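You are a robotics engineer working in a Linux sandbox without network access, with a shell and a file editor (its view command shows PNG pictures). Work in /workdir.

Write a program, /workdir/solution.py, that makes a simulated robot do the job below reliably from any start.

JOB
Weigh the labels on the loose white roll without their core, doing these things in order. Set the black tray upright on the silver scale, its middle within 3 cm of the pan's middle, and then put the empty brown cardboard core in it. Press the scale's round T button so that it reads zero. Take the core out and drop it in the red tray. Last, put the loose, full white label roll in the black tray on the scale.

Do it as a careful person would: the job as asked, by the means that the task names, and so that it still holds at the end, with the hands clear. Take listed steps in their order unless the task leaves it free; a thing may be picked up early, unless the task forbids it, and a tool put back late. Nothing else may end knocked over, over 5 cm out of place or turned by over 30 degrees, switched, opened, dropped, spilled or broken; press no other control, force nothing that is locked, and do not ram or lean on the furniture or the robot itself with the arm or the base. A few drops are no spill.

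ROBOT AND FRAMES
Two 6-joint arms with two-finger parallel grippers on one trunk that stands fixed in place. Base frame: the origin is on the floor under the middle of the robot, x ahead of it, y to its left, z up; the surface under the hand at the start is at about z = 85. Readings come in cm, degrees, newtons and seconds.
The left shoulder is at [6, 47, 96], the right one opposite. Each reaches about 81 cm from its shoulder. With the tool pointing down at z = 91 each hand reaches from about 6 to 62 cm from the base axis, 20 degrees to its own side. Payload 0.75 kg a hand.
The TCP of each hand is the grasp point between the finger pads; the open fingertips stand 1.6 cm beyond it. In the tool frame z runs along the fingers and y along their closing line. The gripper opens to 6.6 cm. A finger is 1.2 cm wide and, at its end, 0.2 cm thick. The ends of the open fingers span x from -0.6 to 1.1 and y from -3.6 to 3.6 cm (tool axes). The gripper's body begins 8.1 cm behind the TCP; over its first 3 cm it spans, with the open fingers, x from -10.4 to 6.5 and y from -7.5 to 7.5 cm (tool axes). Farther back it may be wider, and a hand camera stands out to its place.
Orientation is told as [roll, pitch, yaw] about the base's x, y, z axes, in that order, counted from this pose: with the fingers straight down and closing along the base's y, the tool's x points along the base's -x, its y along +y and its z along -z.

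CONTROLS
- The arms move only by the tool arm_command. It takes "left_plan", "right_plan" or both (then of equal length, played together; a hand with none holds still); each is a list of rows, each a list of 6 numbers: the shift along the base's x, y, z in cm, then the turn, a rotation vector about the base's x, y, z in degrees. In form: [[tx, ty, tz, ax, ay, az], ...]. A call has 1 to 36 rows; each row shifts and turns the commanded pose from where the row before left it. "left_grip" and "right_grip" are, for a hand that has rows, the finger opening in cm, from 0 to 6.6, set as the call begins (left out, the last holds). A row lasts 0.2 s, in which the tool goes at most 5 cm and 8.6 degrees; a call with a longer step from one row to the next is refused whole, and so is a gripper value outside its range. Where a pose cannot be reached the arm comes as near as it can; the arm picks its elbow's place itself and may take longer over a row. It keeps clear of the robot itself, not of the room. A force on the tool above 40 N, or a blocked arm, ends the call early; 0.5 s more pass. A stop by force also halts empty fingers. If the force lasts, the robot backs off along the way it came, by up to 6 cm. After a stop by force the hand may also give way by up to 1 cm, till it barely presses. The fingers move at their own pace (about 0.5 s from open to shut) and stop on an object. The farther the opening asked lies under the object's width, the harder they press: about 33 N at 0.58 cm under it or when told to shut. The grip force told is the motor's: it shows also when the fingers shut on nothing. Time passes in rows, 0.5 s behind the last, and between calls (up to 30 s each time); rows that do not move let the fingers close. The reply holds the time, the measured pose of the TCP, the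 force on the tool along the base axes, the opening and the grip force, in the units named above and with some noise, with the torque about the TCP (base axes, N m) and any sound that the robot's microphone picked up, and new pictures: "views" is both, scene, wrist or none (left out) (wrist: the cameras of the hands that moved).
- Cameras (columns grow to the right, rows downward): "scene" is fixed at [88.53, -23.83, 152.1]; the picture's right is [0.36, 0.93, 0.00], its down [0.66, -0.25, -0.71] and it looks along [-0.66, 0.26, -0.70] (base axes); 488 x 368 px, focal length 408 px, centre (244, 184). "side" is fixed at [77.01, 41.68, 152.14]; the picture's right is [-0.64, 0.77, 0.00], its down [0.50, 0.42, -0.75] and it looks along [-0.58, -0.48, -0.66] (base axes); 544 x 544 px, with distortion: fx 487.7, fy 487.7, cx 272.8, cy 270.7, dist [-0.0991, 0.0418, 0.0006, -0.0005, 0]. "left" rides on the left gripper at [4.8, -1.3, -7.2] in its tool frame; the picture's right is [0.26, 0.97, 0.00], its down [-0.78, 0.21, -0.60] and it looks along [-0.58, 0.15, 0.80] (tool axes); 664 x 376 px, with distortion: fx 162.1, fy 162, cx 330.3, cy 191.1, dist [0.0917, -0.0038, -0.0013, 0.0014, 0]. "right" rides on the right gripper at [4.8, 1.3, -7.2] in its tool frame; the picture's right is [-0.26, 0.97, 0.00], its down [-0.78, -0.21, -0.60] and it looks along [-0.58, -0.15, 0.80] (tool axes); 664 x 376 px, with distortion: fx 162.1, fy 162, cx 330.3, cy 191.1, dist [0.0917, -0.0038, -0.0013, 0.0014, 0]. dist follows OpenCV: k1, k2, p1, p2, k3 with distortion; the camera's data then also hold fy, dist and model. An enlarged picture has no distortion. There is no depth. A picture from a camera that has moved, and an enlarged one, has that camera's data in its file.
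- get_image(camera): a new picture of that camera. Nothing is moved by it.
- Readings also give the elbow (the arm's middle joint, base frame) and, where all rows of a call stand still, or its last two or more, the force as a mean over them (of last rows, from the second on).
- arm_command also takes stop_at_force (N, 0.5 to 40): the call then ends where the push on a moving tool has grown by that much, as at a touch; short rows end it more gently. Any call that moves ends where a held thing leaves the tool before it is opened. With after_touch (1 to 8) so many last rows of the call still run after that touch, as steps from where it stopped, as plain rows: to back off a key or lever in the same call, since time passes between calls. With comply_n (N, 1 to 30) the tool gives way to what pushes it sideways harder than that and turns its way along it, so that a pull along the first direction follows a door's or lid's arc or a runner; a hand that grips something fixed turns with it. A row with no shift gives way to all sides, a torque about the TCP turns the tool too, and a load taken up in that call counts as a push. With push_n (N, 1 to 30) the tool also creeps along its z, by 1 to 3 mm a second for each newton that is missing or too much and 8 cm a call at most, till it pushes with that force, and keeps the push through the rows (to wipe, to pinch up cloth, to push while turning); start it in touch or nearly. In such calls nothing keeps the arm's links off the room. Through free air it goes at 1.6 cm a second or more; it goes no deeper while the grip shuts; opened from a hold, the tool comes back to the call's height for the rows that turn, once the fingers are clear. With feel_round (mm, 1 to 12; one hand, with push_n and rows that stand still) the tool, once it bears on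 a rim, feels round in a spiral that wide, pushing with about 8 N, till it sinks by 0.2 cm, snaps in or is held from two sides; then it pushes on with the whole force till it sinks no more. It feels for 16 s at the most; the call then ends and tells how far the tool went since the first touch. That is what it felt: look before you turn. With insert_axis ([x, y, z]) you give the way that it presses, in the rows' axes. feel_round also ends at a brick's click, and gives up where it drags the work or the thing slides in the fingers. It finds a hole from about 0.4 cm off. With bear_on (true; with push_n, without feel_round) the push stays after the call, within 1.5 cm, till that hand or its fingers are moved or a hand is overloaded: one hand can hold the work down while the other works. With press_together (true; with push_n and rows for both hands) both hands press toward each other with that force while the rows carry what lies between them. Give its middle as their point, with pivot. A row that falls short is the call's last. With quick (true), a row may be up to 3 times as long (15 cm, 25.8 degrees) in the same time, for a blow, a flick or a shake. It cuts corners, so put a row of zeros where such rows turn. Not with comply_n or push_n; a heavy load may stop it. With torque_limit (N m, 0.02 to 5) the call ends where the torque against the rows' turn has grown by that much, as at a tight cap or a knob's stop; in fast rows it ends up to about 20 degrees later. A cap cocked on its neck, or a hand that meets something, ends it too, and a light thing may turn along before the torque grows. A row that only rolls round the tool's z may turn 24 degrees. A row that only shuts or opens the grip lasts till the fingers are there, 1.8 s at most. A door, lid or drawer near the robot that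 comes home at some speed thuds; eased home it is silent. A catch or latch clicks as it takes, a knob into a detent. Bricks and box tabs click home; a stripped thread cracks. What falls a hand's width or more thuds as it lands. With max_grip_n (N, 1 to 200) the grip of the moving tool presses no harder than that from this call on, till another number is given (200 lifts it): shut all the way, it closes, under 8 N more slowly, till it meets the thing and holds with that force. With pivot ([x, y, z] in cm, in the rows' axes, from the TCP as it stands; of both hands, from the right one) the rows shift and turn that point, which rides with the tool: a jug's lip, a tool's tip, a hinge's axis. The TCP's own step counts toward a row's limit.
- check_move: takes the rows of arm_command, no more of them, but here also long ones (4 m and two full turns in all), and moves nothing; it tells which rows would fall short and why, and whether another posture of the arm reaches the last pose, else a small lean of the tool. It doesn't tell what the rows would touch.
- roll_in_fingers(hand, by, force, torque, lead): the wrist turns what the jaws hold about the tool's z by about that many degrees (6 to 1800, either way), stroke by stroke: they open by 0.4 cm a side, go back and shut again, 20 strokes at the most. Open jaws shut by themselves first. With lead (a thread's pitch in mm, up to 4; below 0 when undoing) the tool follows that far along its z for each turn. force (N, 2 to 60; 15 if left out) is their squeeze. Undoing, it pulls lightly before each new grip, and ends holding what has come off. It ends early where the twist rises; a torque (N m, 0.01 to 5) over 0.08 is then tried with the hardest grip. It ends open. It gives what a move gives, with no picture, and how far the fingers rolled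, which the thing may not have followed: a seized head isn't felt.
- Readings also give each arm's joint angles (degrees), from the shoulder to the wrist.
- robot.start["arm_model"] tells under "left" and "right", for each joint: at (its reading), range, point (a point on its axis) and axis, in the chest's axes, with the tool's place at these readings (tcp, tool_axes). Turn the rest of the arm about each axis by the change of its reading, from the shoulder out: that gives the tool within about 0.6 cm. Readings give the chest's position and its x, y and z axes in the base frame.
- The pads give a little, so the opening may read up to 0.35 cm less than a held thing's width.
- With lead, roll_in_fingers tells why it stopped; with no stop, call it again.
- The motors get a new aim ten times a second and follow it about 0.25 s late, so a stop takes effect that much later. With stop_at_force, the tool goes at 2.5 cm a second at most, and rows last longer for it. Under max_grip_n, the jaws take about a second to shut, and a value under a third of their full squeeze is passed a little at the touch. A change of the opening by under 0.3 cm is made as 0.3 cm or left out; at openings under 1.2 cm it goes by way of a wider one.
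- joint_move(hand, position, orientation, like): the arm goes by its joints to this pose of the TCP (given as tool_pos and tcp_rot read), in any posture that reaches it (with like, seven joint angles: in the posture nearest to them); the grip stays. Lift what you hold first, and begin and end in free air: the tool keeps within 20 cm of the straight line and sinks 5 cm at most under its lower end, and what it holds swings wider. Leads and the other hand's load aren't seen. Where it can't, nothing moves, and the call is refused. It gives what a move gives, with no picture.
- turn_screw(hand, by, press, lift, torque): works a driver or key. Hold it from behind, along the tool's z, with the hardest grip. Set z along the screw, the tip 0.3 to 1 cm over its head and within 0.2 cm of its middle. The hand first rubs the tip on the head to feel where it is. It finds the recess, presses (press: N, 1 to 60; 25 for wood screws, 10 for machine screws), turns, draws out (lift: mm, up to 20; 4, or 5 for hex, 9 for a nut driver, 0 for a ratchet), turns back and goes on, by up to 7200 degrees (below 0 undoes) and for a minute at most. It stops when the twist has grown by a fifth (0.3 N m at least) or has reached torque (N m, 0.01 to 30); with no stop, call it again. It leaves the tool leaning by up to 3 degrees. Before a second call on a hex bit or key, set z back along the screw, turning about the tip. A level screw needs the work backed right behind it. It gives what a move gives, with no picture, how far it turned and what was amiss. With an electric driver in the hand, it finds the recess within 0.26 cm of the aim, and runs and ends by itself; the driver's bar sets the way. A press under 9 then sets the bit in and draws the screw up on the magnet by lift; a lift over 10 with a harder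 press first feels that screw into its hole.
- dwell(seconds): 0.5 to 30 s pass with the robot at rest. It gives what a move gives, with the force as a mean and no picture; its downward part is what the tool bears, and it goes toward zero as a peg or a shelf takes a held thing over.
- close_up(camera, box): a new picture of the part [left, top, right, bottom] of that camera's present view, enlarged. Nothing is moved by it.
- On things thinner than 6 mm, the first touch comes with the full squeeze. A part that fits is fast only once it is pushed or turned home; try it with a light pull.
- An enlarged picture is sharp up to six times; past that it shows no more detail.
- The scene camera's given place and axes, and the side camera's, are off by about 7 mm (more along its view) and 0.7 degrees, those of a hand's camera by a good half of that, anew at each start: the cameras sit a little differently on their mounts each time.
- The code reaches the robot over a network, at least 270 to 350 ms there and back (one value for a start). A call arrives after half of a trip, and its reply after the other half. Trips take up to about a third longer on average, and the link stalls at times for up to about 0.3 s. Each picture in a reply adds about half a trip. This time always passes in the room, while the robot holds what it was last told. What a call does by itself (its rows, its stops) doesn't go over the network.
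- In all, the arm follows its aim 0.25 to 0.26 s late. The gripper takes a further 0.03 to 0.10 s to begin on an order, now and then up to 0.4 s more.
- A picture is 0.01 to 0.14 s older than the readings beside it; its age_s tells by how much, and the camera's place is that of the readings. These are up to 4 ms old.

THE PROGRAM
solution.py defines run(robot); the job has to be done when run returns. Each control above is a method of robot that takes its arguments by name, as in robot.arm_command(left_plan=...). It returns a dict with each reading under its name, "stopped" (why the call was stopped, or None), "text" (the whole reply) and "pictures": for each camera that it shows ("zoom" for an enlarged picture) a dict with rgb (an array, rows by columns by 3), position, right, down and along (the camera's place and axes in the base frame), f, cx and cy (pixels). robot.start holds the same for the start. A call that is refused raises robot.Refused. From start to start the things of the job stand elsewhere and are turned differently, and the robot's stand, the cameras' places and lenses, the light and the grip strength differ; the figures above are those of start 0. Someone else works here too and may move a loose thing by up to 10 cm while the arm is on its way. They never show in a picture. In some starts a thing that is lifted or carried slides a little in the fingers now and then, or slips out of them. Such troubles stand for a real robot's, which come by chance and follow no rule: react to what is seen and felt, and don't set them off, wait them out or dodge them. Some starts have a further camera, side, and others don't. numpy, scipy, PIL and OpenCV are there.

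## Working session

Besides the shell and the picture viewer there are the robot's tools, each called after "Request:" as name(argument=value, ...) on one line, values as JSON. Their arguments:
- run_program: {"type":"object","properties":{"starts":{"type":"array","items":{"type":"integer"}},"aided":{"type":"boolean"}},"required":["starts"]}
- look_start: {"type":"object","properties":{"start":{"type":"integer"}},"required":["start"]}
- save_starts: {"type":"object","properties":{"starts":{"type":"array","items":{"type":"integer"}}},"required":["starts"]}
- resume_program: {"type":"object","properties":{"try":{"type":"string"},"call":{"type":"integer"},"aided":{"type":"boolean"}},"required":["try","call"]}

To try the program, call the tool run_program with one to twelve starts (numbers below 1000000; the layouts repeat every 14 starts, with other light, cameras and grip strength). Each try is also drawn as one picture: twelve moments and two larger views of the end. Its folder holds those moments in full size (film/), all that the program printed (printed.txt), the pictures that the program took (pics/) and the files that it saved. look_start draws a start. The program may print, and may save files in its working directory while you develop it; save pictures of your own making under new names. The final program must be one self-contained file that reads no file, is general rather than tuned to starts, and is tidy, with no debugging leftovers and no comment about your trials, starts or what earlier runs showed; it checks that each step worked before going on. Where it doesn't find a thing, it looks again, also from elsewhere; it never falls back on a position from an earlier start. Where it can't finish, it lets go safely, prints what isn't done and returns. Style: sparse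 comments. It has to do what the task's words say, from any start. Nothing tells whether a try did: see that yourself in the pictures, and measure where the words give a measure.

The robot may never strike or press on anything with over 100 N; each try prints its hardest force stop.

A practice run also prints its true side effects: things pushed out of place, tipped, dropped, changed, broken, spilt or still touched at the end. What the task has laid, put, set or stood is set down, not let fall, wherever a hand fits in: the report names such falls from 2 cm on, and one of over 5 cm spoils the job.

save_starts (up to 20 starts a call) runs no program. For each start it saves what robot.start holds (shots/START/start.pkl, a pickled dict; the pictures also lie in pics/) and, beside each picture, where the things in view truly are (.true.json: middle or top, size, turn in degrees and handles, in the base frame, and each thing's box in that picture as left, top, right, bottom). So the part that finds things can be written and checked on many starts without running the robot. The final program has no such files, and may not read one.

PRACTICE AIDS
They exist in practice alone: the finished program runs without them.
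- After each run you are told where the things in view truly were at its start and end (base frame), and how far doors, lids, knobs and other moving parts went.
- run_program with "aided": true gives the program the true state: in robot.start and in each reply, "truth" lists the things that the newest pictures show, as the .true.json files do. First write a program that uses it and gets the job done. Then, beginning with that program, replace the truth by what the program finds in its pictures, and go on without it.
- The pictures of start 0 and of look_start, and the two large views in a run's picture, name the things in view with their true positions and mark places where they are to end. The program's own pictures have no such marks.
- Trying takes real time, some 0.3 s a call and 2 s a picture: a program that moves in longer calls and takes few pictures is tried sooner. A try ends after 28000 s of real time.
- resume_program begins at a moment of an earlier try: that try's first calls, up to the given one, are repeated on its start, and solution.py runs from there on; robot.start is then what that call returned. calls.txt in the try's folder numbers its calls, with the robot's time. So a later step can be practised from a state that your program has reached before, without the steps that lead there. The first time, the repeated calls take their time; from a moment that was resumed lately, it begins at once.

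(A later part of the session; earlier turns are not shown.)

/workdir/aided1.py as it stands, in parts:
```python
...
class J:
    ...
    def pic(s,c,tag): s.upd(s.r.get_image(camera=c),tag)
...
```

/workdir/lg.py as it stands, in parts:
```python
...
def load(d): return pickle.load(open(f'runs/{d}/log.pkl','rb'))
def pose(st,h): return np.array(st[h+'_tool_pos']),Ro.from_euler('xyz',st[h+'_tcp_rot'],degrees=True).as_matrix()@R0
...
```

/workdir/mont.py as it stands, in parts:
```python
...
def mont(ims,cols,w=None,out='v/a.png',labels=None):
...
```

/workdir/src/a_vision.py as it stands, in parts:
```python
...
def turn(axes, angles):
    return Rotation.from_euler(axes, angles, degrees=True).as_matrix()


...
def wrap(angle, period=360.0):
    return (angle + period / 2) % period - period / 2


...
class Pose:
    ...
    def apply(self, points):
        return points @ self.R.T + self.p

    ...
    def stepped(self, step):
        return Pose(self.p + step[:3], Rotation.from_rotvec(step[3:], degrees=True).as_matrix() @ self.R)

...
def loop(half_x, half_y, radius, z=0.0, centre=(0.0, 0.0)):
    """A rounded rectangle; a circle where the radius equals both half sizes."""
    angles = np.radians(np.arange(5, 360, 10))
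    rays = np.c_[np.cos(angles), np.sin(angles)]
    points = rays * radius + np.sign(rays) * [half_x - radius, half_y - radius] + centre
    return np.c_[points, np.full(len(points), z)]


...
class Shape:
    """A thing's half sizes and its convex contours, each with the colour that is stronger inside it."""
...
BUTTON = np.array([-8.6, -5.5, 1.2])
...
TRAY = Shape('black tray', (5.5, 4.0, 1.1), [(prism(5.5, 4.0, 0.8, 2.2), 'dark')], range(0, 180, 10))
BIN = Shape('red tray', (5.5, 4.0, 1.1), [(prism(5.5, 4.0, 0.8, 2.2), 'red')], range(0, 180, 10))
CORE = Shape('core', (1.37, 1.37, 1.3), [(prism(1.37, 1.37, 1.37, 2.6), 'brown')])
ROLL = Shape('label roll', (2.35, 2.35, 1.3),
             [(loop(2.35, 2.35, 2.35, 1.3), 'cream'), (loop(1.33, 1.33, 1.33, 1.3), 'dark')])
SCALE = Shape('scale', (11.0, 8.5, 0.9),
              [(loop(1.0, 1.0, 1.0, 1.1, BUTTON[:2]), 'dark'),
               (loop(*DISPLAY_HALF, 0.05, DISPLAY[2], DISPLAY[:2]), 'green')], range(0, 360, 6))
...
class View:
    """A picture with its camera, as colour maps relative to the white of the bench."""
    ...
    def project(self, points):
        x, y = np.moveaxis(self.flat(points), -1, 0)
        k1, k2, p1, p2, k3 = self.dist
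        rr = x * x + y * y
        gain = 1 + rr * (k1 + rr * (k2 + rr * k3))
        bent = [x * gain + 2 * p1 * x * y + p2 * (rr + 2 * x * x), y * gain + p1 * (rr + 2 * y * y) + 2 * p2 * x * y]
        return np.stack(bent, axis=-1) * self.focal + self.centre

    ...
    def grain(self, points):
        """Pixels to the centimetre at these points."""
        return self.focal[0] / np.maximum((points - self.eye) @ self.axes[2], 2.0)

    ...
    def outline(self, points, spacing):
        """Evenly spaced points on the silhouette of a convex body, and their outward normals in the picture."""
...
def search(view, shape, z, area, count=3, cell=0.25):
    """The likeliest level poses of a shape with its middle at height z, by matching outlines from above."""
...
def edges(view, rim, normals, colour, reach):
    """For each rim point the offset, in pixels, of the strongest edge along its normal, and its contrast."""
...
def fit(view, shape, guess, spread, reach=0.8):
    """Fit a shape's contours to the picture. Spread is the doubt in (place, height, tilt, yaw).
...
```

```bash
cd /workdir && cat lg.py truth.py mont.py fing.py tv.py && cat aided1.py
```

```text
import pickle,numpy as np,sys
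from scipy.spatial.transform import Rotation as Ro
R0=np.diag([-1.,1,-1])
np.set_printoptions(precision=2,suppress=True,linewidth=220)
def load(d): return pickle.load(open(f'runs/{d}/log.pkl','rb'))
def pose(st,h): return np.array(st[h+'_tool_pos']),Ro.from_euler('xyz',st[h+'_tcp_rot'],degrees=True).as_matrix()@R0
IDX=[0,1,3,4,5,6]
class Kin:
    def __init__(s,m):
        s.at=np.array(m['at'])[IDX]; s.pt=np.array(m['point'])[IDX]+[0,0,96]; s.ax=np.array(m['axis'])[IDX]; s.ax/=np.linalg.norm(s.ax,axis=1)[:,None]
        s.tcp=np.array(m['tcp'])+[0,0,96]; s.R=Ro.from_matrix(np.array(m['tool_axes']).T).as_matrix()
    def fk(s,q):
        R=np.eye(3);t=np.zeros(3);A=[];P=[]
        for a,p,d in zip(s.ax,s.pt,np.radians(q-s.at)):
            A.append(R@a);P.append(R@p+t)
            r=Ro.from_rotvec(a*d).as_matrix(); t=t+R@(p-r@p); R=R@r
        p=R@s.tcp+t; A=np.array(A)
        return p,R@s.R,np.vstack([np.cross(A,p-np.array(P)).T,A.T])
    def ik(s,p,R,q):
        q=np.array(q,float)
        for i in range(20):
            a,B,J=s.fk(q); e=np.r_[p-a,Ro.from_matrix(R@B.T).as_rotvec()]
            q+=np.degrees(np.linalg.solve(J,e))
        return q
import cv2
def proj(c,P):
    P=np.atleast_2d(P)-c['position']; A=np.array([c['right'],c['down'],c['along']]); X=P@A.T
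    x=X[:,0]/X[:,2];y=X[:,1]/X[:,2]
    if 'dist' in c:
        k1,k2,p1,p2,k3=c['dist']; r=x*x+y*y; f=1+k1*r+k2*r*r+k3*r**3
        x,y=x*f+2*p1*x*y+p2*(r+2*x*x),y*f+p1*(r+2*y*y)+2*p2*x*y
    return np.c_[c['f']*x+c['cx'],c.get('fy',c['f'])*y+c['cy']]
def circ(c,r,z,n=40): a=np.linspace(0,2*np.pi,n); return np.c_[c[0]+r*np.cos(a),c[1]+r*np.sin(a),np.full(n,z)]
def rect(c,yaw,a,b,z,n=10):
    C=np.array([[1,1],[-1,1],[-1,-1],[1,-1],[1,1]])*[a/2,b/2]; P=np.vstack([np.linspace(C[i],C[i+1],n) for i in range(4)])
    y=np.radians(yaw); P=P@np.array([[np.cos(y),np.sin(y)],[-np.sin(y),np.cos(y)]])+c[:2]; return np.c_[P,np.full(len(P),z)]
def overlay(c,T,k=1):
    im=cv2.resize(c['rgb'][...,::-1].copy(),None,fx=k,fy=k,interpolation=cv2.INTER_CUBIC)
    L=[]
    for n in('weighing tray','reject tray','parts scale'):
        if n in T: t=T[n]; L.append(rect(t['centre'],t['yaw'],*t['size'][:2],t['foot_top_z'][1]))
    for n in('empty label core','spare label roll'):
        if n in T: t=T[n]; L.append(circ(t['centre'],t['size'][0]/2,t['foot_top_z'][1]))
    if 'parts scale tare button' in T: L.append(circ(T['parts scale tare button']['centre'],1,87.1))
    for P in L:
        X=(P-c['position']); ok=X@c['along']>0.35*np.linalg.norm(X,axis=1)
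        if ok.all(): cv2.polylines(im,[((proj(c,P)*k)*16).astype(np.int32)],False,(0,255,0),1,cv2.LINE_AA,4)
    return im
import json,glob,pickle
def truth(i):
    T={}
    for f in sorted(glob.glob(f'shots/{i}/pics/000_*.true.json')):
        for t in json.load(open(f))['things']:
            T.setdefault(t['name'],t)
    return T
def start(i):
    return pickle.load(open(f'shots/{i}/start.pkl','rb'))
import sys,cv2,numpy as np
def mont(ims,cols,w=None,out='v/a.png',labels=None):
    ims=[cv2.imread(i) if isinstance(i,str) else i for i in ims]
    if w: ims=[cv2.resize(i,(w,int(round(i.shape[0]*w/i.shape[1]))),interpolation=cv2.INTER_AREA if w<i.shape[1] else cv2.INTER_CUBIC) for i in ims]
    H=max(i.shape[0] for i in ims);W=max(i.shape[1] for i in ims)
    rows=(len(ims)+cols-1)//cols
    o=np.zeros((H*rows,W*cols,3),np.uint8)
    for k,i in enumerate(ims):
        i=i.copy()
        if i.ndim==2: i=cv2.cvtColor(i,cv2.COLOR_GRAY2BGR)
        if labels: cv2.putText(i,str(labels[k]),(3,15),0,0.5,(0,255,255),1)
        o[k//cols*H:k//cols*H+i.shape[0],k%cols*W:k%cols*W+i.shape[1]]=i
    cv2.imwrite(out,o)
if __name__=='__main__':
    mont(sys.argv[3:],int(sys.argv[1]),int(sys.argv[2]),labels=[s.split('/')[-1][:-4] for s in sys.argv[3:]])
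from lg import *
from scipy.optimize import least_squares
def rays(c,uv):
    K=np.array([[c['f'],0,c['cx']],[0,c.get('fy',c['f']),c['cy']],[0,0,1]])
    n=cv2.undistortPoints(np.float64(uv).reshape(-1,1,2),K,np.array(c.get('dist',[0]*5),float)).reshape(-1,2)
    return np.c_[n,np.ones(len(n))]@np.array([c['right'],c['down'],c['along']])
def toolcam(c,st,h):
    p,R=pose(st,h); d=dict(c); d['position']=R.T@(c['position']-p)
    for k in('right','down','along'): d[k]=R.T@c[k]
    return d
# model: silhouette polyline per finger: back-outer, near corner, far corner, inner back
def model(m,g,s):
    xa,xb,za,zb,t,ox,oy,ix=m
    A=np.array([xa,s*g/2,za]);B=np.array([xb,s*g/2,zb]);A2=A+[0,s*t,0]
    return [(A2,A2+2.2*np.array([ox,s*oy,-1])),(A,B),(B,B+2.5*np.array([ix,0,-1]))]
def edges(c,segs,reach):
    g=cv2.GaussianBlur(c['rgb'].astype(np.float32).mean(2),(0,0),0.6); out=[]
    for k,(a,b) in enumerate(segs):
        t=np.linspace(0.2,0.8,8) if k==1 else np.linspace(0.12,1,10)
        uv=proj(c,a+t[:,None]*(b-a)); d=uv[-1]-uv[0]; d/=np.linalg.norm(d); n=np.array([-d[1],d[0]])
        s=np.arange(-reach,reach+.01,0.25); P=(uv[:,None]+s[None,:,None]*n).astype(np.float32)
        v=cv2.remap(g,P[...,0],P[...,1],cv2.INTER_CUBIC,borderMode=cv2.BORDER_REPLICATE); G=np.abs(np.gradient(v,axis=1)); i=G.argmax(1)
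        ok=np.abs(v[:,0]-v[:,-1])>60
        out.append(P[np.arange(len(t)),i][ok])
    return out
def tips(c):
    g=c['rgb'].mean(2); m=(g<0.45*np.percentile(g,80)).astype(np.uint8); m=cv2.morphologyEx(m,cv2.MORPH_OPEN,np.ones((3,3)))
    n,l,s,_=cv2.connectedComponentsWithStats(m); o=[]
    for sg in(-1,1):
        y,x=np.nonzero(l==l[-1,40 if sg<0 else -2]) if l[-1,40 if sg<0 else -2] else np.nonzero(m[:,:332])
        i=np.argmin(y+sg*x*0.9); o.append([x[i],y[i]])
    return np.array(o,float)
if __name__=='__main__':
    V=[]
    for d in ['005_start4','005_start9','005_start15']:
        L=load(d)
        for h in('left','right'):
            z=[r for r in L if r['tag']=='zgap_'+h][0]; c=toolcam(z['pictures']['zoom'],z['state'],h)
            uv=tips(c); A=np.array([[.6,-3.3,1.6],[.6,3.3,1.6]])
            off=least_squares(lambda o:(proj(c,A-o)-uv).ravel(),np.zeros(3)); print(d,h,off.x,off.fun)
            views=[(c,z['state'][h+'_finger_gap'],3)]+[(toolcam(r['pictures'][h],r['state'],h),r['state'][h+'_finger_gap'],1) for r in L if r['tag']=='gap'][:3]
            V.append((off.x,views))
    m=np.array([.6,-.6,1.6,1.6,.15,.3,.4,0.0]); offs=np.array([v[0] for v in V]); M=np.array([m,m])
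    for reach in (4,3,2,2):
        E=[]
        for i,(_,views) in enumerate(V):
            for c,g,k in views:
                for s in(-1,1):
                    segs=[(a-offs[i],b-offs[i]) for a,b in model(M[(s+1)//2],g,s)]
                    for j,e in enumerate(edges(c,segs,reach*k)):
                        if len(e): r=rays(c,e); E.append((i,c['position'],g,s,j,r/np.linalg.norm(r,axis=1)[:,None],k))
        def res(x):
            MM=x[:16].reshape(2,8); O=x[16:].reshape(-1,3); o=[]
            for i,p,g,s,j,r,k in E:
                a,b=model(MM[(s+1)//2],g,s)[j]; n=np.cross(a-O[i]-p,b-a); o.append(r@n/np.linalg.norm(n)*162*k**.5)
            return np.concatenate(o+[(MM[:,2:4].ravel()-1.6)*100,(MM[:,0]+MM[:,1])*100])
        f=least_squares(res,np.r_[M.ravel(),offs.ravel()],loss='soft_l1',f_scale=.3); M=f.x[:16].reshape(2,8); offs=f.x[16:].reshape(-1,3)
    print(M,offs,np.median(np.abs(f.fun)),sep='\n')
import sys,time; sys.path.insert(0,'src')
from a_vision import *
from truth import *
np.set_printoptions(precision=2,suppress=True,linewidth=220)
N={TRAY:'weighing tray',BIN:'reject tray',CORE:'empty label core',ROLL:'spare label roll',SCALE:'parts scale'}
if __name__=='__main__':
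  for sh,n in N.items():
    t0=time.time(); G=[];B=[]
    for i in range(60):
        s=start(i); T=truth(i)
        for cam in('scene','side'):
            v=View(s['pictures'][cam]); c=np.array(T[n]['centre'])
            C=search(v,sh,TABLE+sh.half[2],BENCH)
            R=[(sc,)+fit(v,sh,p,(2,.02,.1,10)) for sc,p in C]
            g=[r for r in R if apart(r[1].p,c)<3.5]; b=[r for r in R if apart(r[1].p,c)>=3.5]
            if not g or (b and b[0][0]>g[0][0]) or g[0][2]<0.6: print(sh.name,i,cam,[(round(float(r[0]),2),round(r[2],2),round(apart(r[1].p,c),1)) for r in R])
            if g: G.append((g[0][0],g[0][2],apart(g[0][1].p,c),abs(wrap(g[0][1].yaw-T[n]['yaw'],90)) if len(sh.yaws)>1 else 0))
            B+=[(r[0],r[2]) for r in b]
    print('==',sh.name,len(G),'good pct 0,5,50,100',np.percentile(G,[0,5,50,100],axis=0).T.round(2).tolist(),'bad',np.percentile(B,[50,95,100],axis=0).T.round(2).tolist() if B else None,'t',round((time.time()-t0)/120,2))
import numpy as np, pickle
from scipy.spatial.transform import Rotation as Ro
R0=np.diag([-1.,1,-1])
SH={'left':np.array([6,47,96.]),'right':np.array([6,-47,96.])}
def rot(az,lean): return Ro.from_euler('yz',[-lean,az],degrees=True).as_matrix()@R0
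def u(a): return np.array([np.cos(np.radians(a)),np.sin(np.radians(a)),0])
def radial(h,p): return np.degrees(np.arctan2(p[1]-SH[h][1],p[0]-SH[h][0]))
def wrap(a): return (a+180)%360-180
UP=np.array([0,0,1.])
class J:
    def __init__(s,robot):
        s.r=robot; s.st=robot.start; s.log=[]; s.T={}; s.upd(robot.start,'start')
        s.cmd={h:list(s.pose(h)) for h in SH}
    def upd(s,r,tag):
        if 'left_tool_pos' in r: s.st=r
        for t in r.get('truth',[]): s.T[t['name']]=t
        r=dict(r); r['tag']=tag; r['state']={k:v for k,v in s.st.items() if k not in('pictures','truth','text')}; r['T']=dict(s.T)
        if hasattr(s,'cmd'): r['cmd']={h:(c[0].copy(),c[1].copy()) for h,c in s.cmd.items()}
        s.log.append(r)
    def pose(s,h): return np.array(s.st[h+'_tool_pos']),Ro.from_euler('xyz',s.st[h+'_tcp_rot'],degrees=True).as_matrix()@R0
    def step(s,h,d,w=np.zeros(3),v=2.5,tag='move',**k):
        n=int(max(1,np.ceil(np.linalg.norm(d)/v),np.ceil(np.linalg.norm(w)/7)))
        r=s.r.arm_command(**{h+'_plan':[list(map(float,np.r_[d,w]/n))]*n},**k)
        s.cmd[h]=[s.cmd[h][0]+d,Ro.from_rotvec(w,degrees=True).as_matrix()@s.cmd[h][1]]
        s.upd(r,tag)
        if r['stopped']: print('stopped',tag,r['stopped'])
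    def go(s,h,p,R,it=1,v=2.5,tag='move'):
        for i in range(it):
            q,Q=s.pose(h)
            w=Ro.from_matrix(R@Q.T).as_rotvec(degrees=True)
            if i and np.linalg.norm(p-q)<0.15 and np.linalg.norm(w)<1: break
            s.step(h,p-q,w,v,tag)
    def grip(s,h,g,**k): s.step(h,np.zeros(3),tag='grip',**{h+'_grip':g},**k); s.upd(s.r.dwell(seconds=0.5),'dwell')
    def pic(s,c,tag): s.upd(s.r.get_image(camera=c),tag)
    def c(s,n): return np.array(s.T[n].get('centre',s.T[n].get('top')))
def run(robot):
    j=J(robot)
    try: job(j)
    finally: pickle.dump(j.log,open('log.pkl','wb'))
def park(j,h):
    p=np.array([24,32 if h=='left' else -32,104.]); j.go(h,p,rot(radial(h,p),10),tag='park')
def pick(j,h,g,R,tag,gap,**k):
    z=R[:,2]*[1,1,0]
    j.step(h,np.zeros(3),**{h+'_grip':gap})
    j.go(h,g+UP*10-z*5,R); j.pic(h,tag+'_10')
    j.go(h,g+UP*5-z*4,R,2); j.pic(h,tag+'_5')
    j.go(h,g+UP*2.5-z*2,R,3,1); j.pic(h,tag+'_2')
    j.go(h,g,R,3,0.7); j.pic(h,tag+'_0')
    j.grip(h,0,**k); j.pic(h,tag+'_shut')
    j.go(h,g+UP*5,R,1,1); j.pic(h,tag+'_lift')
def place(j,h,g,R,tag,gap):
    z=R[:,2]*[1,1,0]
    j.go(h,g+UP*4-z*3,R,2); j.pic(h,tag+'_4')
    j.go(h,g+UP*2,R,3,1); j.pic(h,tag+'_2')
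    j.go(h,g,R,3,0.5); j.pic(h,tag+'_0')
    j.grip(h,gap); j.pic(h,tag+'_open')
    j.go(h,g+UP*5-z*4,R,1,1); j.pic(h,tag+'_off')
def job(j):
    L=35
    park(j,'right'); park(j,'left'); j.pic('scene','scene0')
    pan=j.c('parts scale pan'); t=j.c('weighing tray'); yaw=j.T['weighing tray']['yaw']
    ra=radial('left',t)
    az=min([yaw+90,yaw-90],key=lambda a:abs(wrap(a-ra)))
    g=t+u(az+90)*5.35; g[2]=87.6
    pick(j,'left',g,rot(az,L),'tray',4.0)
    a2=radial('left',pan)+15
    g=pan+u(a2+90)*5.35; g[2]=87.6+1.8
    place(j,'left',g,rot(a2,L),'trayput',2.5)
    park(j,'left'); j.pic('scene','scene1')
    g=j.c('empty label core'); g[2]=87.3
    pick(j,'right',g,rot(radial('right',g),L),'core',6.0,max_grip_n=10)
    t=j.c('weighing tray'); a=radial('right',t)
    g=t-u(a)*1.5; g[2]=87.3+2.1
    place(j,'right',g,rot(a,L),'coreput',4.5)
    b=j.c('parts scale tare button'); R=rot(radial('right',b),20)
    j.step('right',np.zeros(3),right_grip=0)
    tip=R[:,2]*1.6; b[2]=87.1
    j.go('right',b-tip+UP*6,R,2); j.pic('right','btn_6'); j.pic('scene','scene2')
    j.go('right',b-tip+UP*2,R,3,1); j.pic('right','btn_2')
    for i in range(8):
        j.step('right',-UP*0.4,tag='press')
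        if j.st['right_force'][2]>14: break
    j.pic('right','btn_0')
    j.go('right',b-tip+UP*6,R,1,1); j.pic('right','btn_off')
    g=j.c('empty label core'); g[2]=87.3+2.1
    pick(j,'right',g,rot(a,L),'core2',5.0,max_grip_n=10)
    t=j.c('reject tray'); g=t+[-2.3,-3.6,0]; g[2]=87.3+0.6
    place(j,'right',g,rot(45,L),'coredrop',3.6)
    park(j,'right'); j.pic('scene','scene3')
    g=j.c('spare label roll'); g[2]=87.3
    pick(j,'left',g,rot(radial('left',g),L),'roll',6.6,max_grip_n=20)
    t=j.c('weighing tray'); g=t.copy(); g[2]=87.3+2.1
    place(j,'left',g,rot(radial('left',g),L),'rollput',6.0)
    park(j,'left'); j.pic('scene','scene4')
```

View /workdir/start0/pics/000_scene.png

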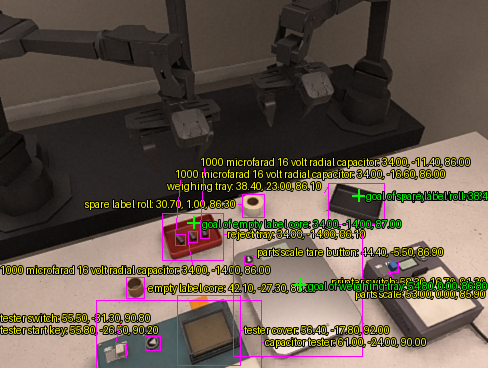

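```bash
cd /workdir && cat solution.py && cat > t1.py <<'E'
import sys; sys.path.insert(0,'src')
from a_vision import *
from lg import load
np.set_printoptions(precision=2,suppress=True,linewidth=220)
L=load('005_start4')
print([r['tag'] for r in L if r.get('pictures')])
r=[r for r in L if r['tag'].startswith('z_')][0]
print(r['tag'],list(r['T']))
print({k:v for k,v in r['pictures']['zoom'].items() if k!='rgb'})
v=View(r['pictures']['zoom'])
t=r['T']['weighing tray']
p=Pose(np.array(t['centre']),turn('z',t['yaw']))
rim,n=v.outline(p.apply(TRAY.contours[0][0]),2)
px=v.project(rim); print(((px-px.mean(0))*n).sum(1))
E
python3 t1.py
```

```text
import numpy as np, pickle
from scipy.spatial.transform import Rotation as Ro
R0=np.diag([-1.,1,-1])
SH={'left':np.array([6,47,96.]),'right':np.array([6,-47,96.])}
def rot(az,lean): return Ro.from_euler('yz',[-lean,az],degrees=True).as_matrix()@R0
def u(a): return np.array([np.cos(np.radians(a)),np.sin(np.radians(a)),0])
def radial(h,p): return np.degrees(np.arctan2(p[1]-SH[h][1],p[0]-SH[h][0]))
def wrap(a): return (a+180)%360-180
UP=np.array([0,0,1.])
class J:
    def __init__(s,robot):
        s.r=robot; s.st=robot.start; s.log=[]; s.T={}; s.upd(robot.start,'start')
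        s.cmd={h:list(s.pose(h)) for h in SH}
    def upd(s,r,tag):
        if 'left_tool_pos' in r: s.st=r
        for t in r.get('truth',[]): s.T[t['name']]=t
        r=dict(r); r['tag']=tag; r['state']={k:v for k,v in s.st.items() if k not in('pictures','truth','text')}; r['T']=dict(s.T)
        if hasattr(s,'cmd'): r['cmd']={h:(c[0].copy(),c[1].copy()) for h,c in s.cmd.items()}
        s.log.append(r)
    def pose(s,h): return np.array(s.st[h+'_tool_pos']),Ro.from_euler('xyz',s.st[h+'_tcp_rot'],degrees=True).as_matrix()@R0
    def step(s,h,d,w=np.zeros(3),v=2.5,tag='move',**k):
        n=int(max(1,np.ceil(np.linalg.norm(d)/v),np.ceil(np.linalg.norm(w)/7)))
        r=s.r.arm_command(**{h+'_plan':[list(map(float,np.r_[d,w]/n))]*n},**k)
        s.cmd[h]=[s.cmd[h][0]+d,Ro.from_rotvec(w,degrees=True).as_matrix()@s.cmd[h][1]]
        s.upd(r,tag)
        if r['stopped']: print('stopped',tag,r['stopped'])
    def go(s,h,p,R,it=1,v=2.5,tag='move'):
        for i in range(it):
            q,Q=s.pose(h)
            w=Ro.from_matrix(R@Q.T).as_rotvec(degrees=True)
            if i and np.linalg.norm(p-q)<0.15 and np.linalg.norm(w)<1: break
            s.step(h,p-q,w,v,tag)
    def grip(s,h,g,**k): s.step(h,np.zeros(3),tag='grip',**{h+'_grip':g},**k); s.upd(s.r.dwell(seconds=0.5),'dwell')
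    def pic(s,c,tag): s.upd(s.r.get_image(camera=c),tag)
    def c(s,n): return np.array(s.T[n].get('centre',s.T[n].get('top')))
def run(robot):
    j=J(robot)
    try: job(j)
    finally: pickle.dump(j.log,open('log.pkl','wb'))
def park(j,h):
    p=np.array([24,32 if h=='left' else -32,104.]); j.go(h,p,rot(radial(h,p),10),tag='park')
def pick(j,h,g,R,tag,gap,**k):
    z=R[:,2]*[1,1,0]
    j.step(h,np.zeros(3),**{h+'_grip':gap})
    j.go(h,g+UP*10-z*5,R); j.pic(h,tag+'_10')
    j.go(h,g+UP*5-z*4,R,2); j.pic(h,tag+'_5')
    j.go(h,g+UP*2.5-z*2,R,3,1); j.pic(h,tag+'_2')
    j.go(h,g,R,3,0.7); j.pic(h,tag+'_0')
    j.grip(h,0,**k); j.pic(h,tag+'_shut')
    j.go(h,g+UP*5,R,1,1); j.pic(h,tag+'_lift')
def place(j,h,g,R,tag,gap):
    z=R[:,2]*[1,1,0]
    j.go(h,g+UP*4-z*3,R,2); j.pic(h,tag+'_4')
    j.go(h,g+UP*2,R,3,1); j.pic(h,tag+'_2')
    j.go(h,g,R,3,0.5); j.pic(h,tag+'_0')
    j.grip(h,gap); j.pic(h,tag+'_open')
    j.go(h,g+UP*5-z*4,R,1,1); j.pic(h,tag+'_off')
def proj(c,P):
    P=np.atleast_2d(P)-c['position']; A=np.array([c['right'],c['down'],c['along']]); X=P@A.T
    x=X[:,0]/X[:,2];y=X[:,1]/X[:,2]
    if 'dist' in c:
        k1,k2,p1,p2,k3=c['dist']; r=x*x+y*y; f=1+k1*r+k2*r*r+k3*r**3
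        x,y=x*f+2*p1*x*y+p2*(r+2*x*x),y*f+p1*(r+2*y*y)+2*p2*x*y
    return np.c_[c['f']*x+c['cx'],c.get('fy',c['f'])*y+c['cy']]

def job(j):
    for h,s in (('left',1),('right',-1)):
        j.go(h,np.array([30,s*36,100.]),rot(s*20,0),tag='park')
    j.pic('scene','scene0')
    for cam in ('scene',):
        c=j.r.start['pictures'][cam]
        for n,w in (('weighing tray',9),('reject tray',9),('empty label core',6),('spare label roll',6),('parts scale tare button',10),('parts scale',17)):
            p=j.c(n); uv=proj(c,p)[0]; k=c['f']/((p-c['position'])@c['along'])*w
            b=[max(0,uv[0]-k),max(0,uv[1]-k*.75),min(488,uv[0]+k),min(368,uv[1]+k*.75)]
            j.upd(j.r.close_up(camera=cam,box=[int(x) for x in b]),'z_'+n)
    for g in (6.6,4.5,2.5,0):
        j.upd(j.r.arm_command(left_plan=[[0]*6]*4,right_plan=[[0]*6]*4,left_grip=g,right_grip=g,views='wrist'),'gap')
        if g in(6.6,0):
            for h in SH: j.upd(j.r.close_up(camera=h,box=[220,110,440,235]),'zgap_'+h)
['start', 'scene0', 'z_weighing tray', 'z_reject tray', 'z_empty label core', 'z_spare label roll', 'z_parts scale tare button', 'z_parts scale', 'gap', 'zgap_left', 'zgap_right', 'gap', 'gap', 'gap', 'zgap_left', 'zgap_right']
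z_weighing tray ['weighing tray', 'parts scale pan', 'empty label core', 'parts scale tare button', 'reject tray', 'spare label roll', '1000 microfarad 16 volt radial capacitor', 'tester cover', 'parts scale', 'tester start key', 'printer switch', 'tester switch', 'print key', 'tester dial', 'label printer', 'lot card', 'capacitor tester']
{'position': array([ 76.98, -59.16, 181.  ]), 'right': array([0.76, 0.65, 0.  ]), 'down': array([ 0.47, -0.56, -0.68]), 'along': array([-0.44,  0.52, -0.73]), 'f': 3510.1, 'cx': -235.1, 'cy': 201.4, 'age_s': 0.04}
[117.93 109.18 109.18 109.18 109.18 109.18 136.78 132.32 132.32 132.32 133.63 114.43 114.43 114.43 114.43 114.43 150.85 124.94 124.94 124.94 144.22]
```

```bash
cd /workdir && cat > dv.py <<'E'
import sys; sys.path.insert(0,'src')
import cv2,numpy as np
def draw(view,rgb,shape,pose,k=1,col=(0,255,0),im=None):
    if im is None: im=cv2.resize(rgb[...,::-1].copy(),None,fx=k,fy=k,interpolation=cv2.INTER_CUBIC)
    for pts,c in shape.contours:
        rim,n=view.outline(pose.apply(pts),0.3)
        for x,y in (view.project(rim)+0.5)*k-0.5:
            if abs(x)<9999 and abs(y)<9999: cv2.circle(im,(int(round(x*16)),int(round(y*16))),14,col,-1,cv2.LINE_AA,4)
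    return im
E
cat > t1.py <<'E'
from dv import *
from a_vision import *
from lg import load
from mont import mont
np.set_printoptions(precision=2,suppress=True,linewidth=220)
N={TRAY:'weighing tray',BIN:'reject tray',CORE:'empty label core',ROLL:'spare label roll',SCALE:'parts scale tare button'}
ims=[]
for d in ('005_start4','005_start9','005_start15'):
    L=load(d); w=View(L[[r['tag'] for r in L].index('scene0')]['pictures']['scene'])
    for sh,n in N.items():
        r=[r for r in L if r['tag']=='z_'+n][0]; pic=r['pictures']['zoom']
        v=View(pic,w.white); t=r['T'][n if sh is not SCALE else 'parts scale']
        c=np.array(t['centre']); C=search(w,sh,c[2],(c[:2]-16,c[:2]+16),1)
        p,s=fit(v,sh,C[0][1],(2,.02,.1,10))
        print(d,sh.name,round(s,2),p.p-c,round(wrap(p.yaw-t['yaw'],90),1))
        im=draw(v,pic['rgb'],sh,C[0][1],col=(0,0,255)); ims.append(draw(v,pic['rgb'],sh,p,im=im))
mont(ims,5,400)
E
python3 t1.py
```

```text
005_start4 black tray 0.99 [-3.11  1.83  0.  ] 0.0
005_start4 red tray 0.91 [-3.03  0.98 -0.  ] 0.3
005_start4 core 0.85 [-2.96  1.05  0.  ] 39.5
005_start4 label roll 0.52 [-3.04  1.42  0.  ] -7.1
005_start4 scale 0.77 [-2.72  1.27 -0.  ] 1.1
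005_start9 black tray 0.49 [-0.71 -1.11  0.  ] 0.6
005_start9 red tray 0.48 [-0.58 -0.89 -0.  ] 0.6
005_start9 core 1.0 [-0.25 -0.94  0.  ] -32.4
005_start9 label roll 0.77 [-0.46 -1.53  0.  ] 9.4
005_start9 scale 0.72 [-0.4 -1.  -0. ] 0.8
005_start15 black tray 0.37 [-1.68 -0.87 -0.  ] -3.2
005_start15 red tray 0.42 [-1.65 -0.41 -0.  ] 0.2
005_start15 core 1.0 [-1.45 -0.1  -0.  ] 14.8
005_start15 label roll 0.7 [-1.23 -0.58  0.  ] 20.1
005_start15 scale 0.88 [-1.47 -0.42 -0.  ] 0.1
```

View /workdir/v/a.png

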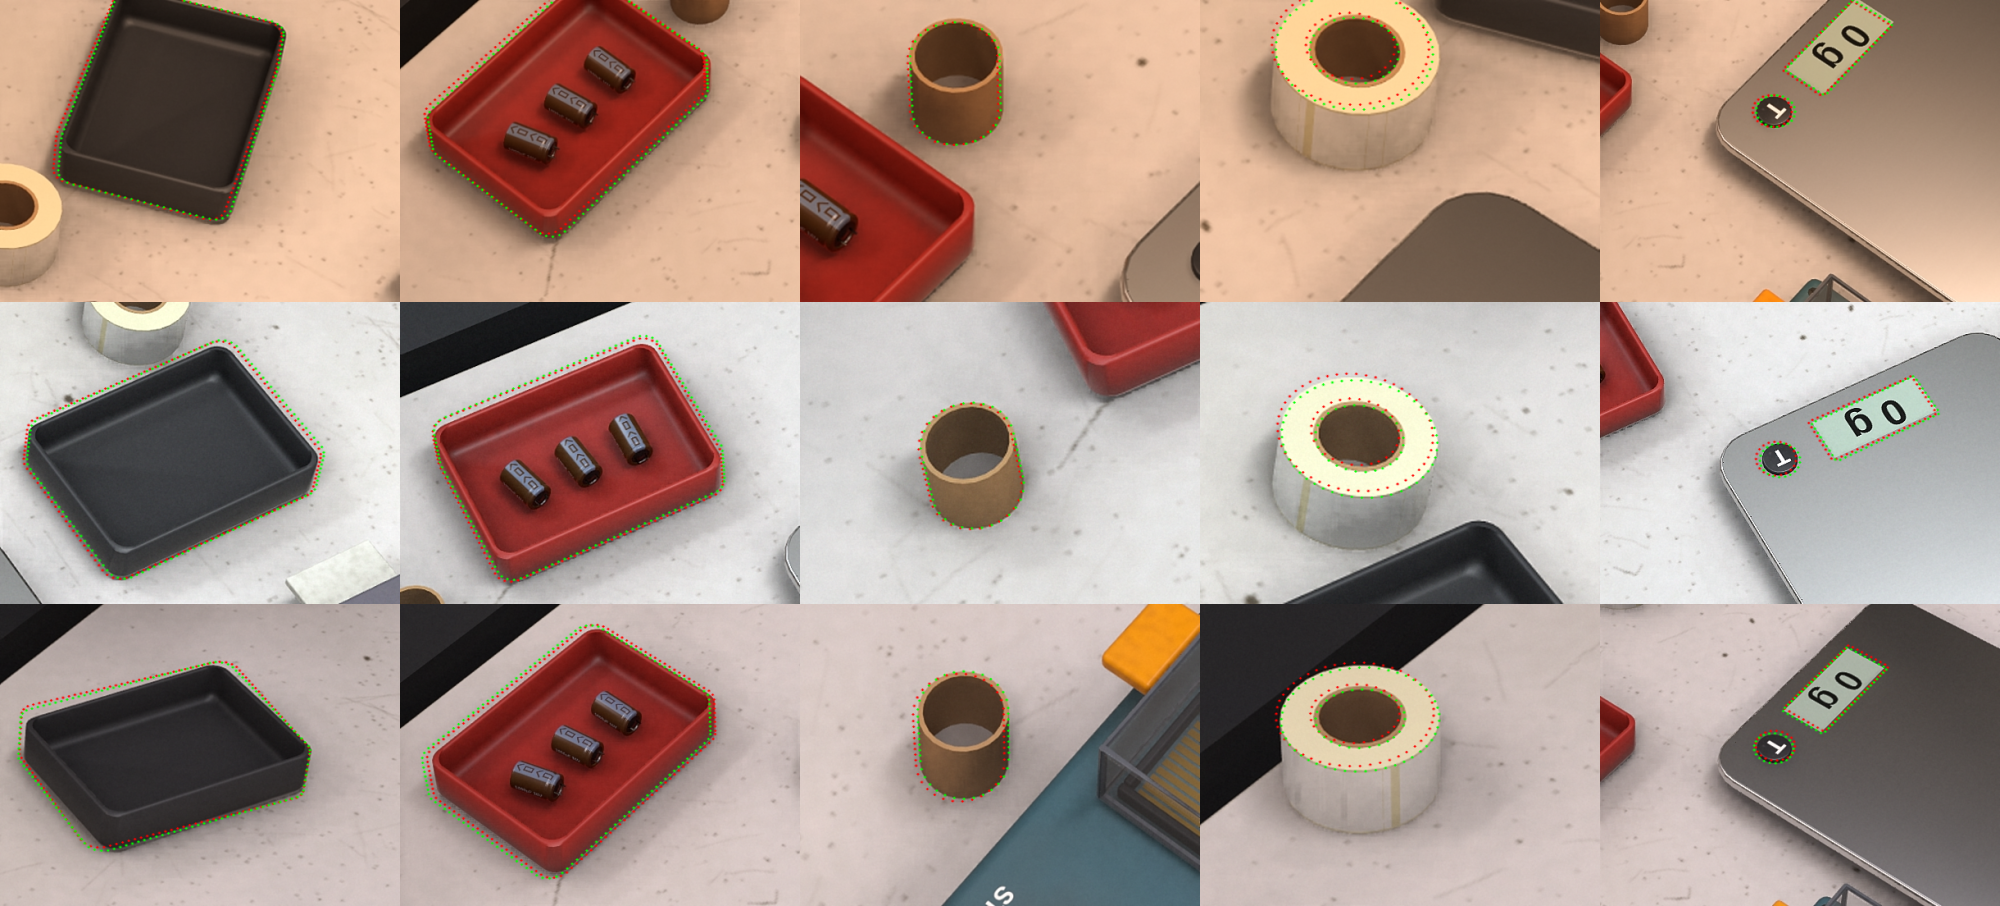

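```bash
cd /workdir && cat > t2.py <<'E'
from dv import *
from a_vision import *
from lg import load
from mont import mont
from scipy.optimize import least_squares
np.set_printoptions(precision=3,suppress=True,linewidth=220)
def shapes(x):
    tx,ty,tr,th,bs,cr,ch,rr,rh,ri,br,bz,dx,dy,dox,doy=x
    tray=np.vstack([loop(tx-bs,ty-bs,tr,-1.1),loop(tx,ty,tr,th-1.1)])
    return {'weighing tray':[(tray,'dark')],'reject tray':[(tray,'red')],'empty label core':[(np.vstack([loop(cr,cr,cr,-1.3),loop(cr,cr,cr,ch-1.3)]),'brown')],
     'spare label roll':[(loop(rr,rr,rr,rh-1.3),'cream'),(loop(ri,ri,ri,rh-1.3),'dark')],
     'parts scale tare button':[(np.vstack([loop(br,br,br,0.9,BUTTON[:2]),loop(br,br,br,bz,BUTTON[:2])]),'dark'),(loop(dx,dy,0.02,0.92,(dox,doy)),'green')]}
x0=np.array([5.4,3.9,0.8,2.2,0,1.35,2.6,2.35,2.6,1.33,1,1.2,1.3,3,-8.6,0])
D=[];cams=[]
for k,d in enumerate(('005_start4','005_start9','005_start15')):
    L=load(d); w=View(L[[r['tag'] for r in L].index('scene0')]['pictures']['scene']); off=[]
    for n,sh in zip(shapes(x0),(TRAY,BIN,CORE,ROLL,SCALE)):
        r=[r for r in L if r['tag']=='z_'+n][0]; pic=r['pictures']['zoom']
        v=View(pic,w.white); t=r['T'][n if sh is not SCALE else 'parts scale']
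        c=np.array(t['centre']); C=search(w,sh,c[2],(c[:2]-16,c[:2]+16),1)
        p,s=fit(v,sh,C[0][1],(2,.02,.1,10)); D.append((k,n,v,Pose(c,turn('z',t['yaw'])),p,pic))
        if k==0: print(n,t['size'],t['foot_top_z'])
def cam(y): return Pose(np.array([45,0,86.])).stepped(y)@Pose(-np.array([45,0,86.]))
Y=np.array([least_squares(lambda y:np.concatenate([v.project(cam(y).apply(T.p if 'button' not in n else T.apply(BUTTON)))-v.project(p.p if 'button' not in n else p.apply(BUTTON)) for kk,n,v,T,p,_ in D if kk==k]+[y*0.5]),np.zeros(6)).x for k in range(3)])
x=x0
for span in (.5,.35,.25,.2,.15):
    E=[]
    for k,n,v,T,p,pic in D:
        for j,(pts,col) in enumerate(shapes(x)[n]):
            rim,nn=v.outline((cam(Y[k])@T).apply(pts),0.3); o,c,u=edges(v,rim,nn,col,span); ok=u&(c>.25)
            E.append((k,n,j,v,T,(v.project(rim)+o[:,None]*nn)[ok],nn[ok]))
    def res(z):
        S=shapes(z[:16]); Yk=z[16:].reshape(3,6); o=[]
        for k,n,j,v,T,px,nn in E:
            P=v.project((cam(Yk[k])@T).apply(S[n][j][0])); o.append(((nn@P.T).max(1)-(px*nn).sum(1))/v.grain(T.p))
        return np.concatenate(o+[(z[:16]-x0)*.05])
    f=least_squares(res,np.r_[x,Y.ravel()],loss='cauchy',f_scale=.03); x=f.x[:16];Y=f.x[16:].reshape(3,6)
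print(dict(zip('tx,ty,tr,th,bs,cr,ch,rr,rh,ri,br,bz,dx,dy,dox,doy'.split(','),x.round(2).tolist())),Y,np.median(abs(f.fun)))
ims=[draw(v,pic['rgb'],Shape('',0,shapes(x)[n]),cam(Y[k])@T) for k,n,v,T,p,pic in D]
mont(ims,5,400)
E
python3 t2.py
```

```text
weighing tray [11.0, 8.0, 2.2] [85.0, 87.2]
reject tray [11.0, 8.0, 2.2] [85.0, 87.2]
empty label core [2.8, 2.7, 2.6] [85.0, 87.6]
spare label roll [4.8, 4.6, 2.6] [85.0, 87.6]
parts scale tare button [17.0, 22.0, 1.8] [85.0, 86.8]
{'tx': 5.35, 'ty': 3.71, 'tr': 1.08, 'th': 1.77, 'bs': -0.01, 'cr': 1.34, 'ch': 1.95, 'rr': 2.87, 'rh': 2.66, 'ri': 1.93, 'br': 1.08, 'bz': 1.3, 'dx': -1.76, 'dy': 3.35, 'dox': -8.98, 'doy': 0.33} [[  0.839 -23.334  18.977  51.195 -25.214 -47.645]
 [  2.96  -13.162  10.135  33.442 -16.685 -29.426]
 [-12.982   9.391 -22.67   20.628  35.626  -2.612]] 0.028913861801591494
```

View /workdir/v/a.png

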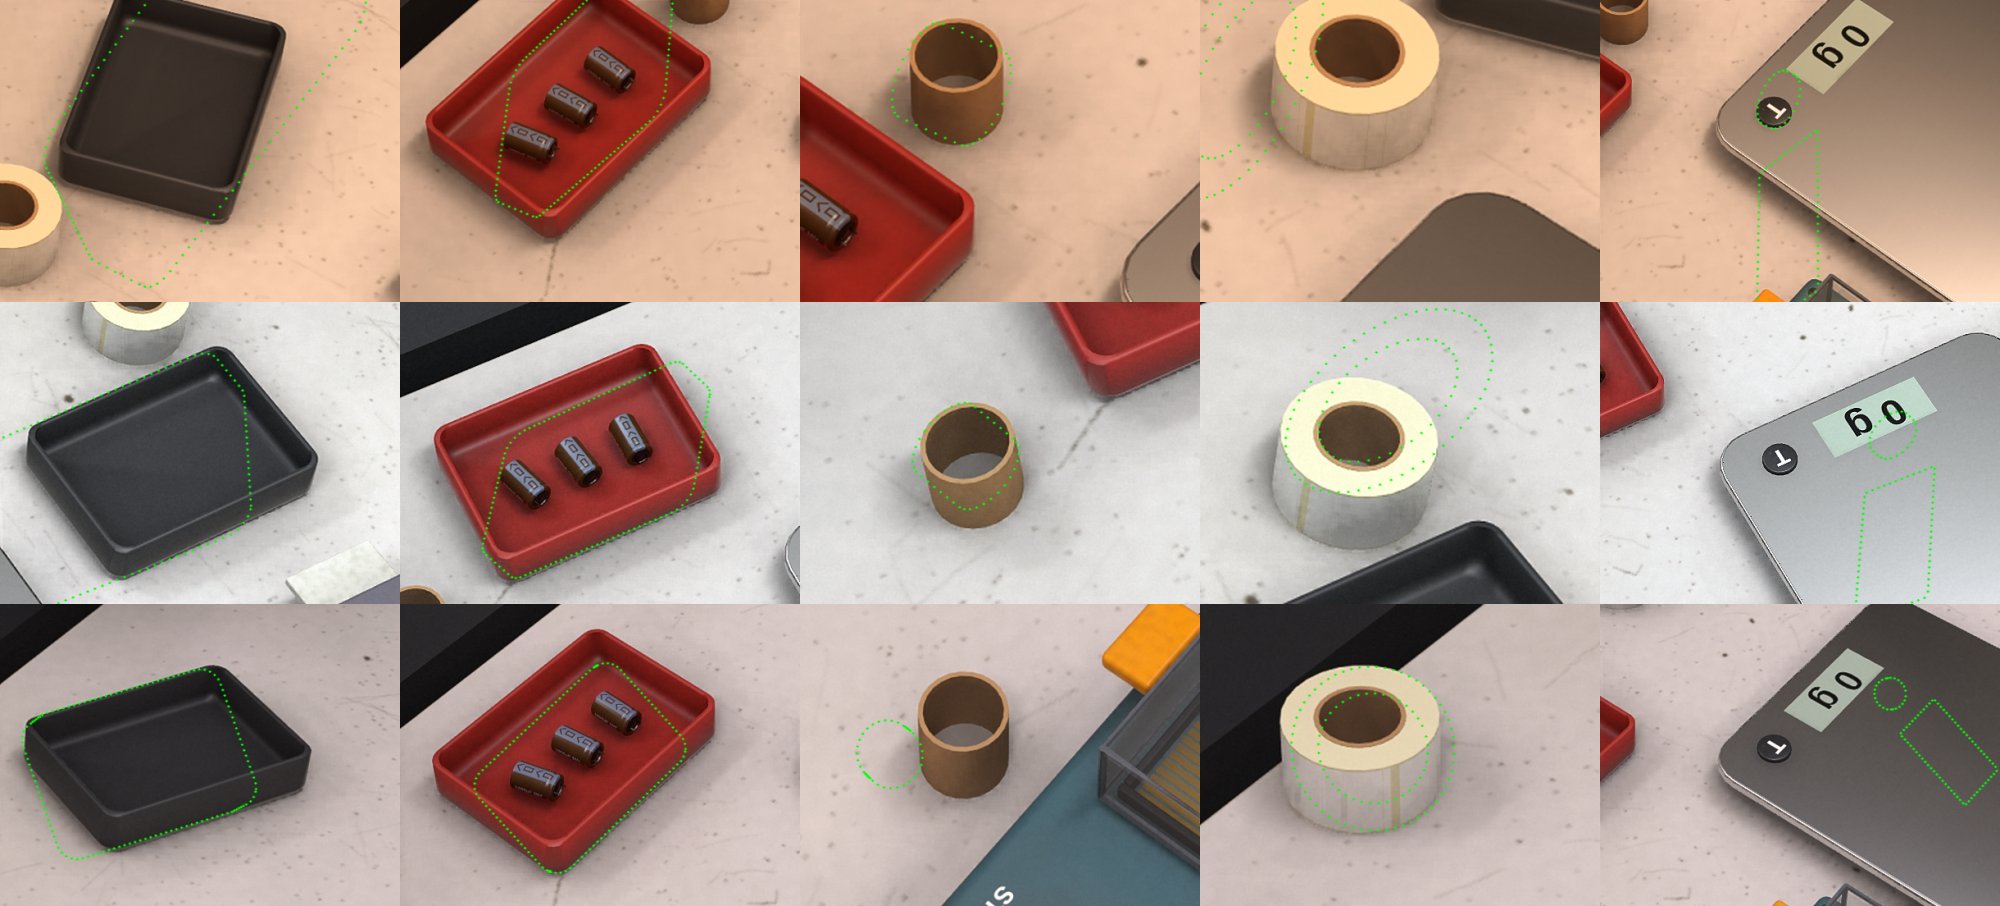

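```bash
cd /workdir && sed -i "s/Pose(c,turn('z',t\['yaw'\])),p,pic/Pose(c,turn('z',0 if sh is SCALE else t['yaw'])),p,pic/" t2.py && python3 t2.py | tail -4
```

```text
parts scale tare button [17.0, 22.0, 1.8] [85.0, 86.8]
{'tx': 5.55, 'ty': 4.04, 'tr': 0.81, 'th': 1.91, 'bs': 0.21, 'cr': 1.4, 'ch': 2.5, 'rr': 2.42, 'rh': 2.4, 'ri': 1.23, 'br': 0.91, 'bz': 0.98, 'dx': 1.23, 'dy': 3.03, 'dox': -8.58, 'doy': -0.02} [[-1.904 -0.016  1.89   0.451  1.076  0.172]
 [-1.053 -0.736 -0.988 -0.204  0.609  0.633]
 [-1.976  0.331 -0.946 -0.221  0.726  0.367]] 0.009193058494735708
```

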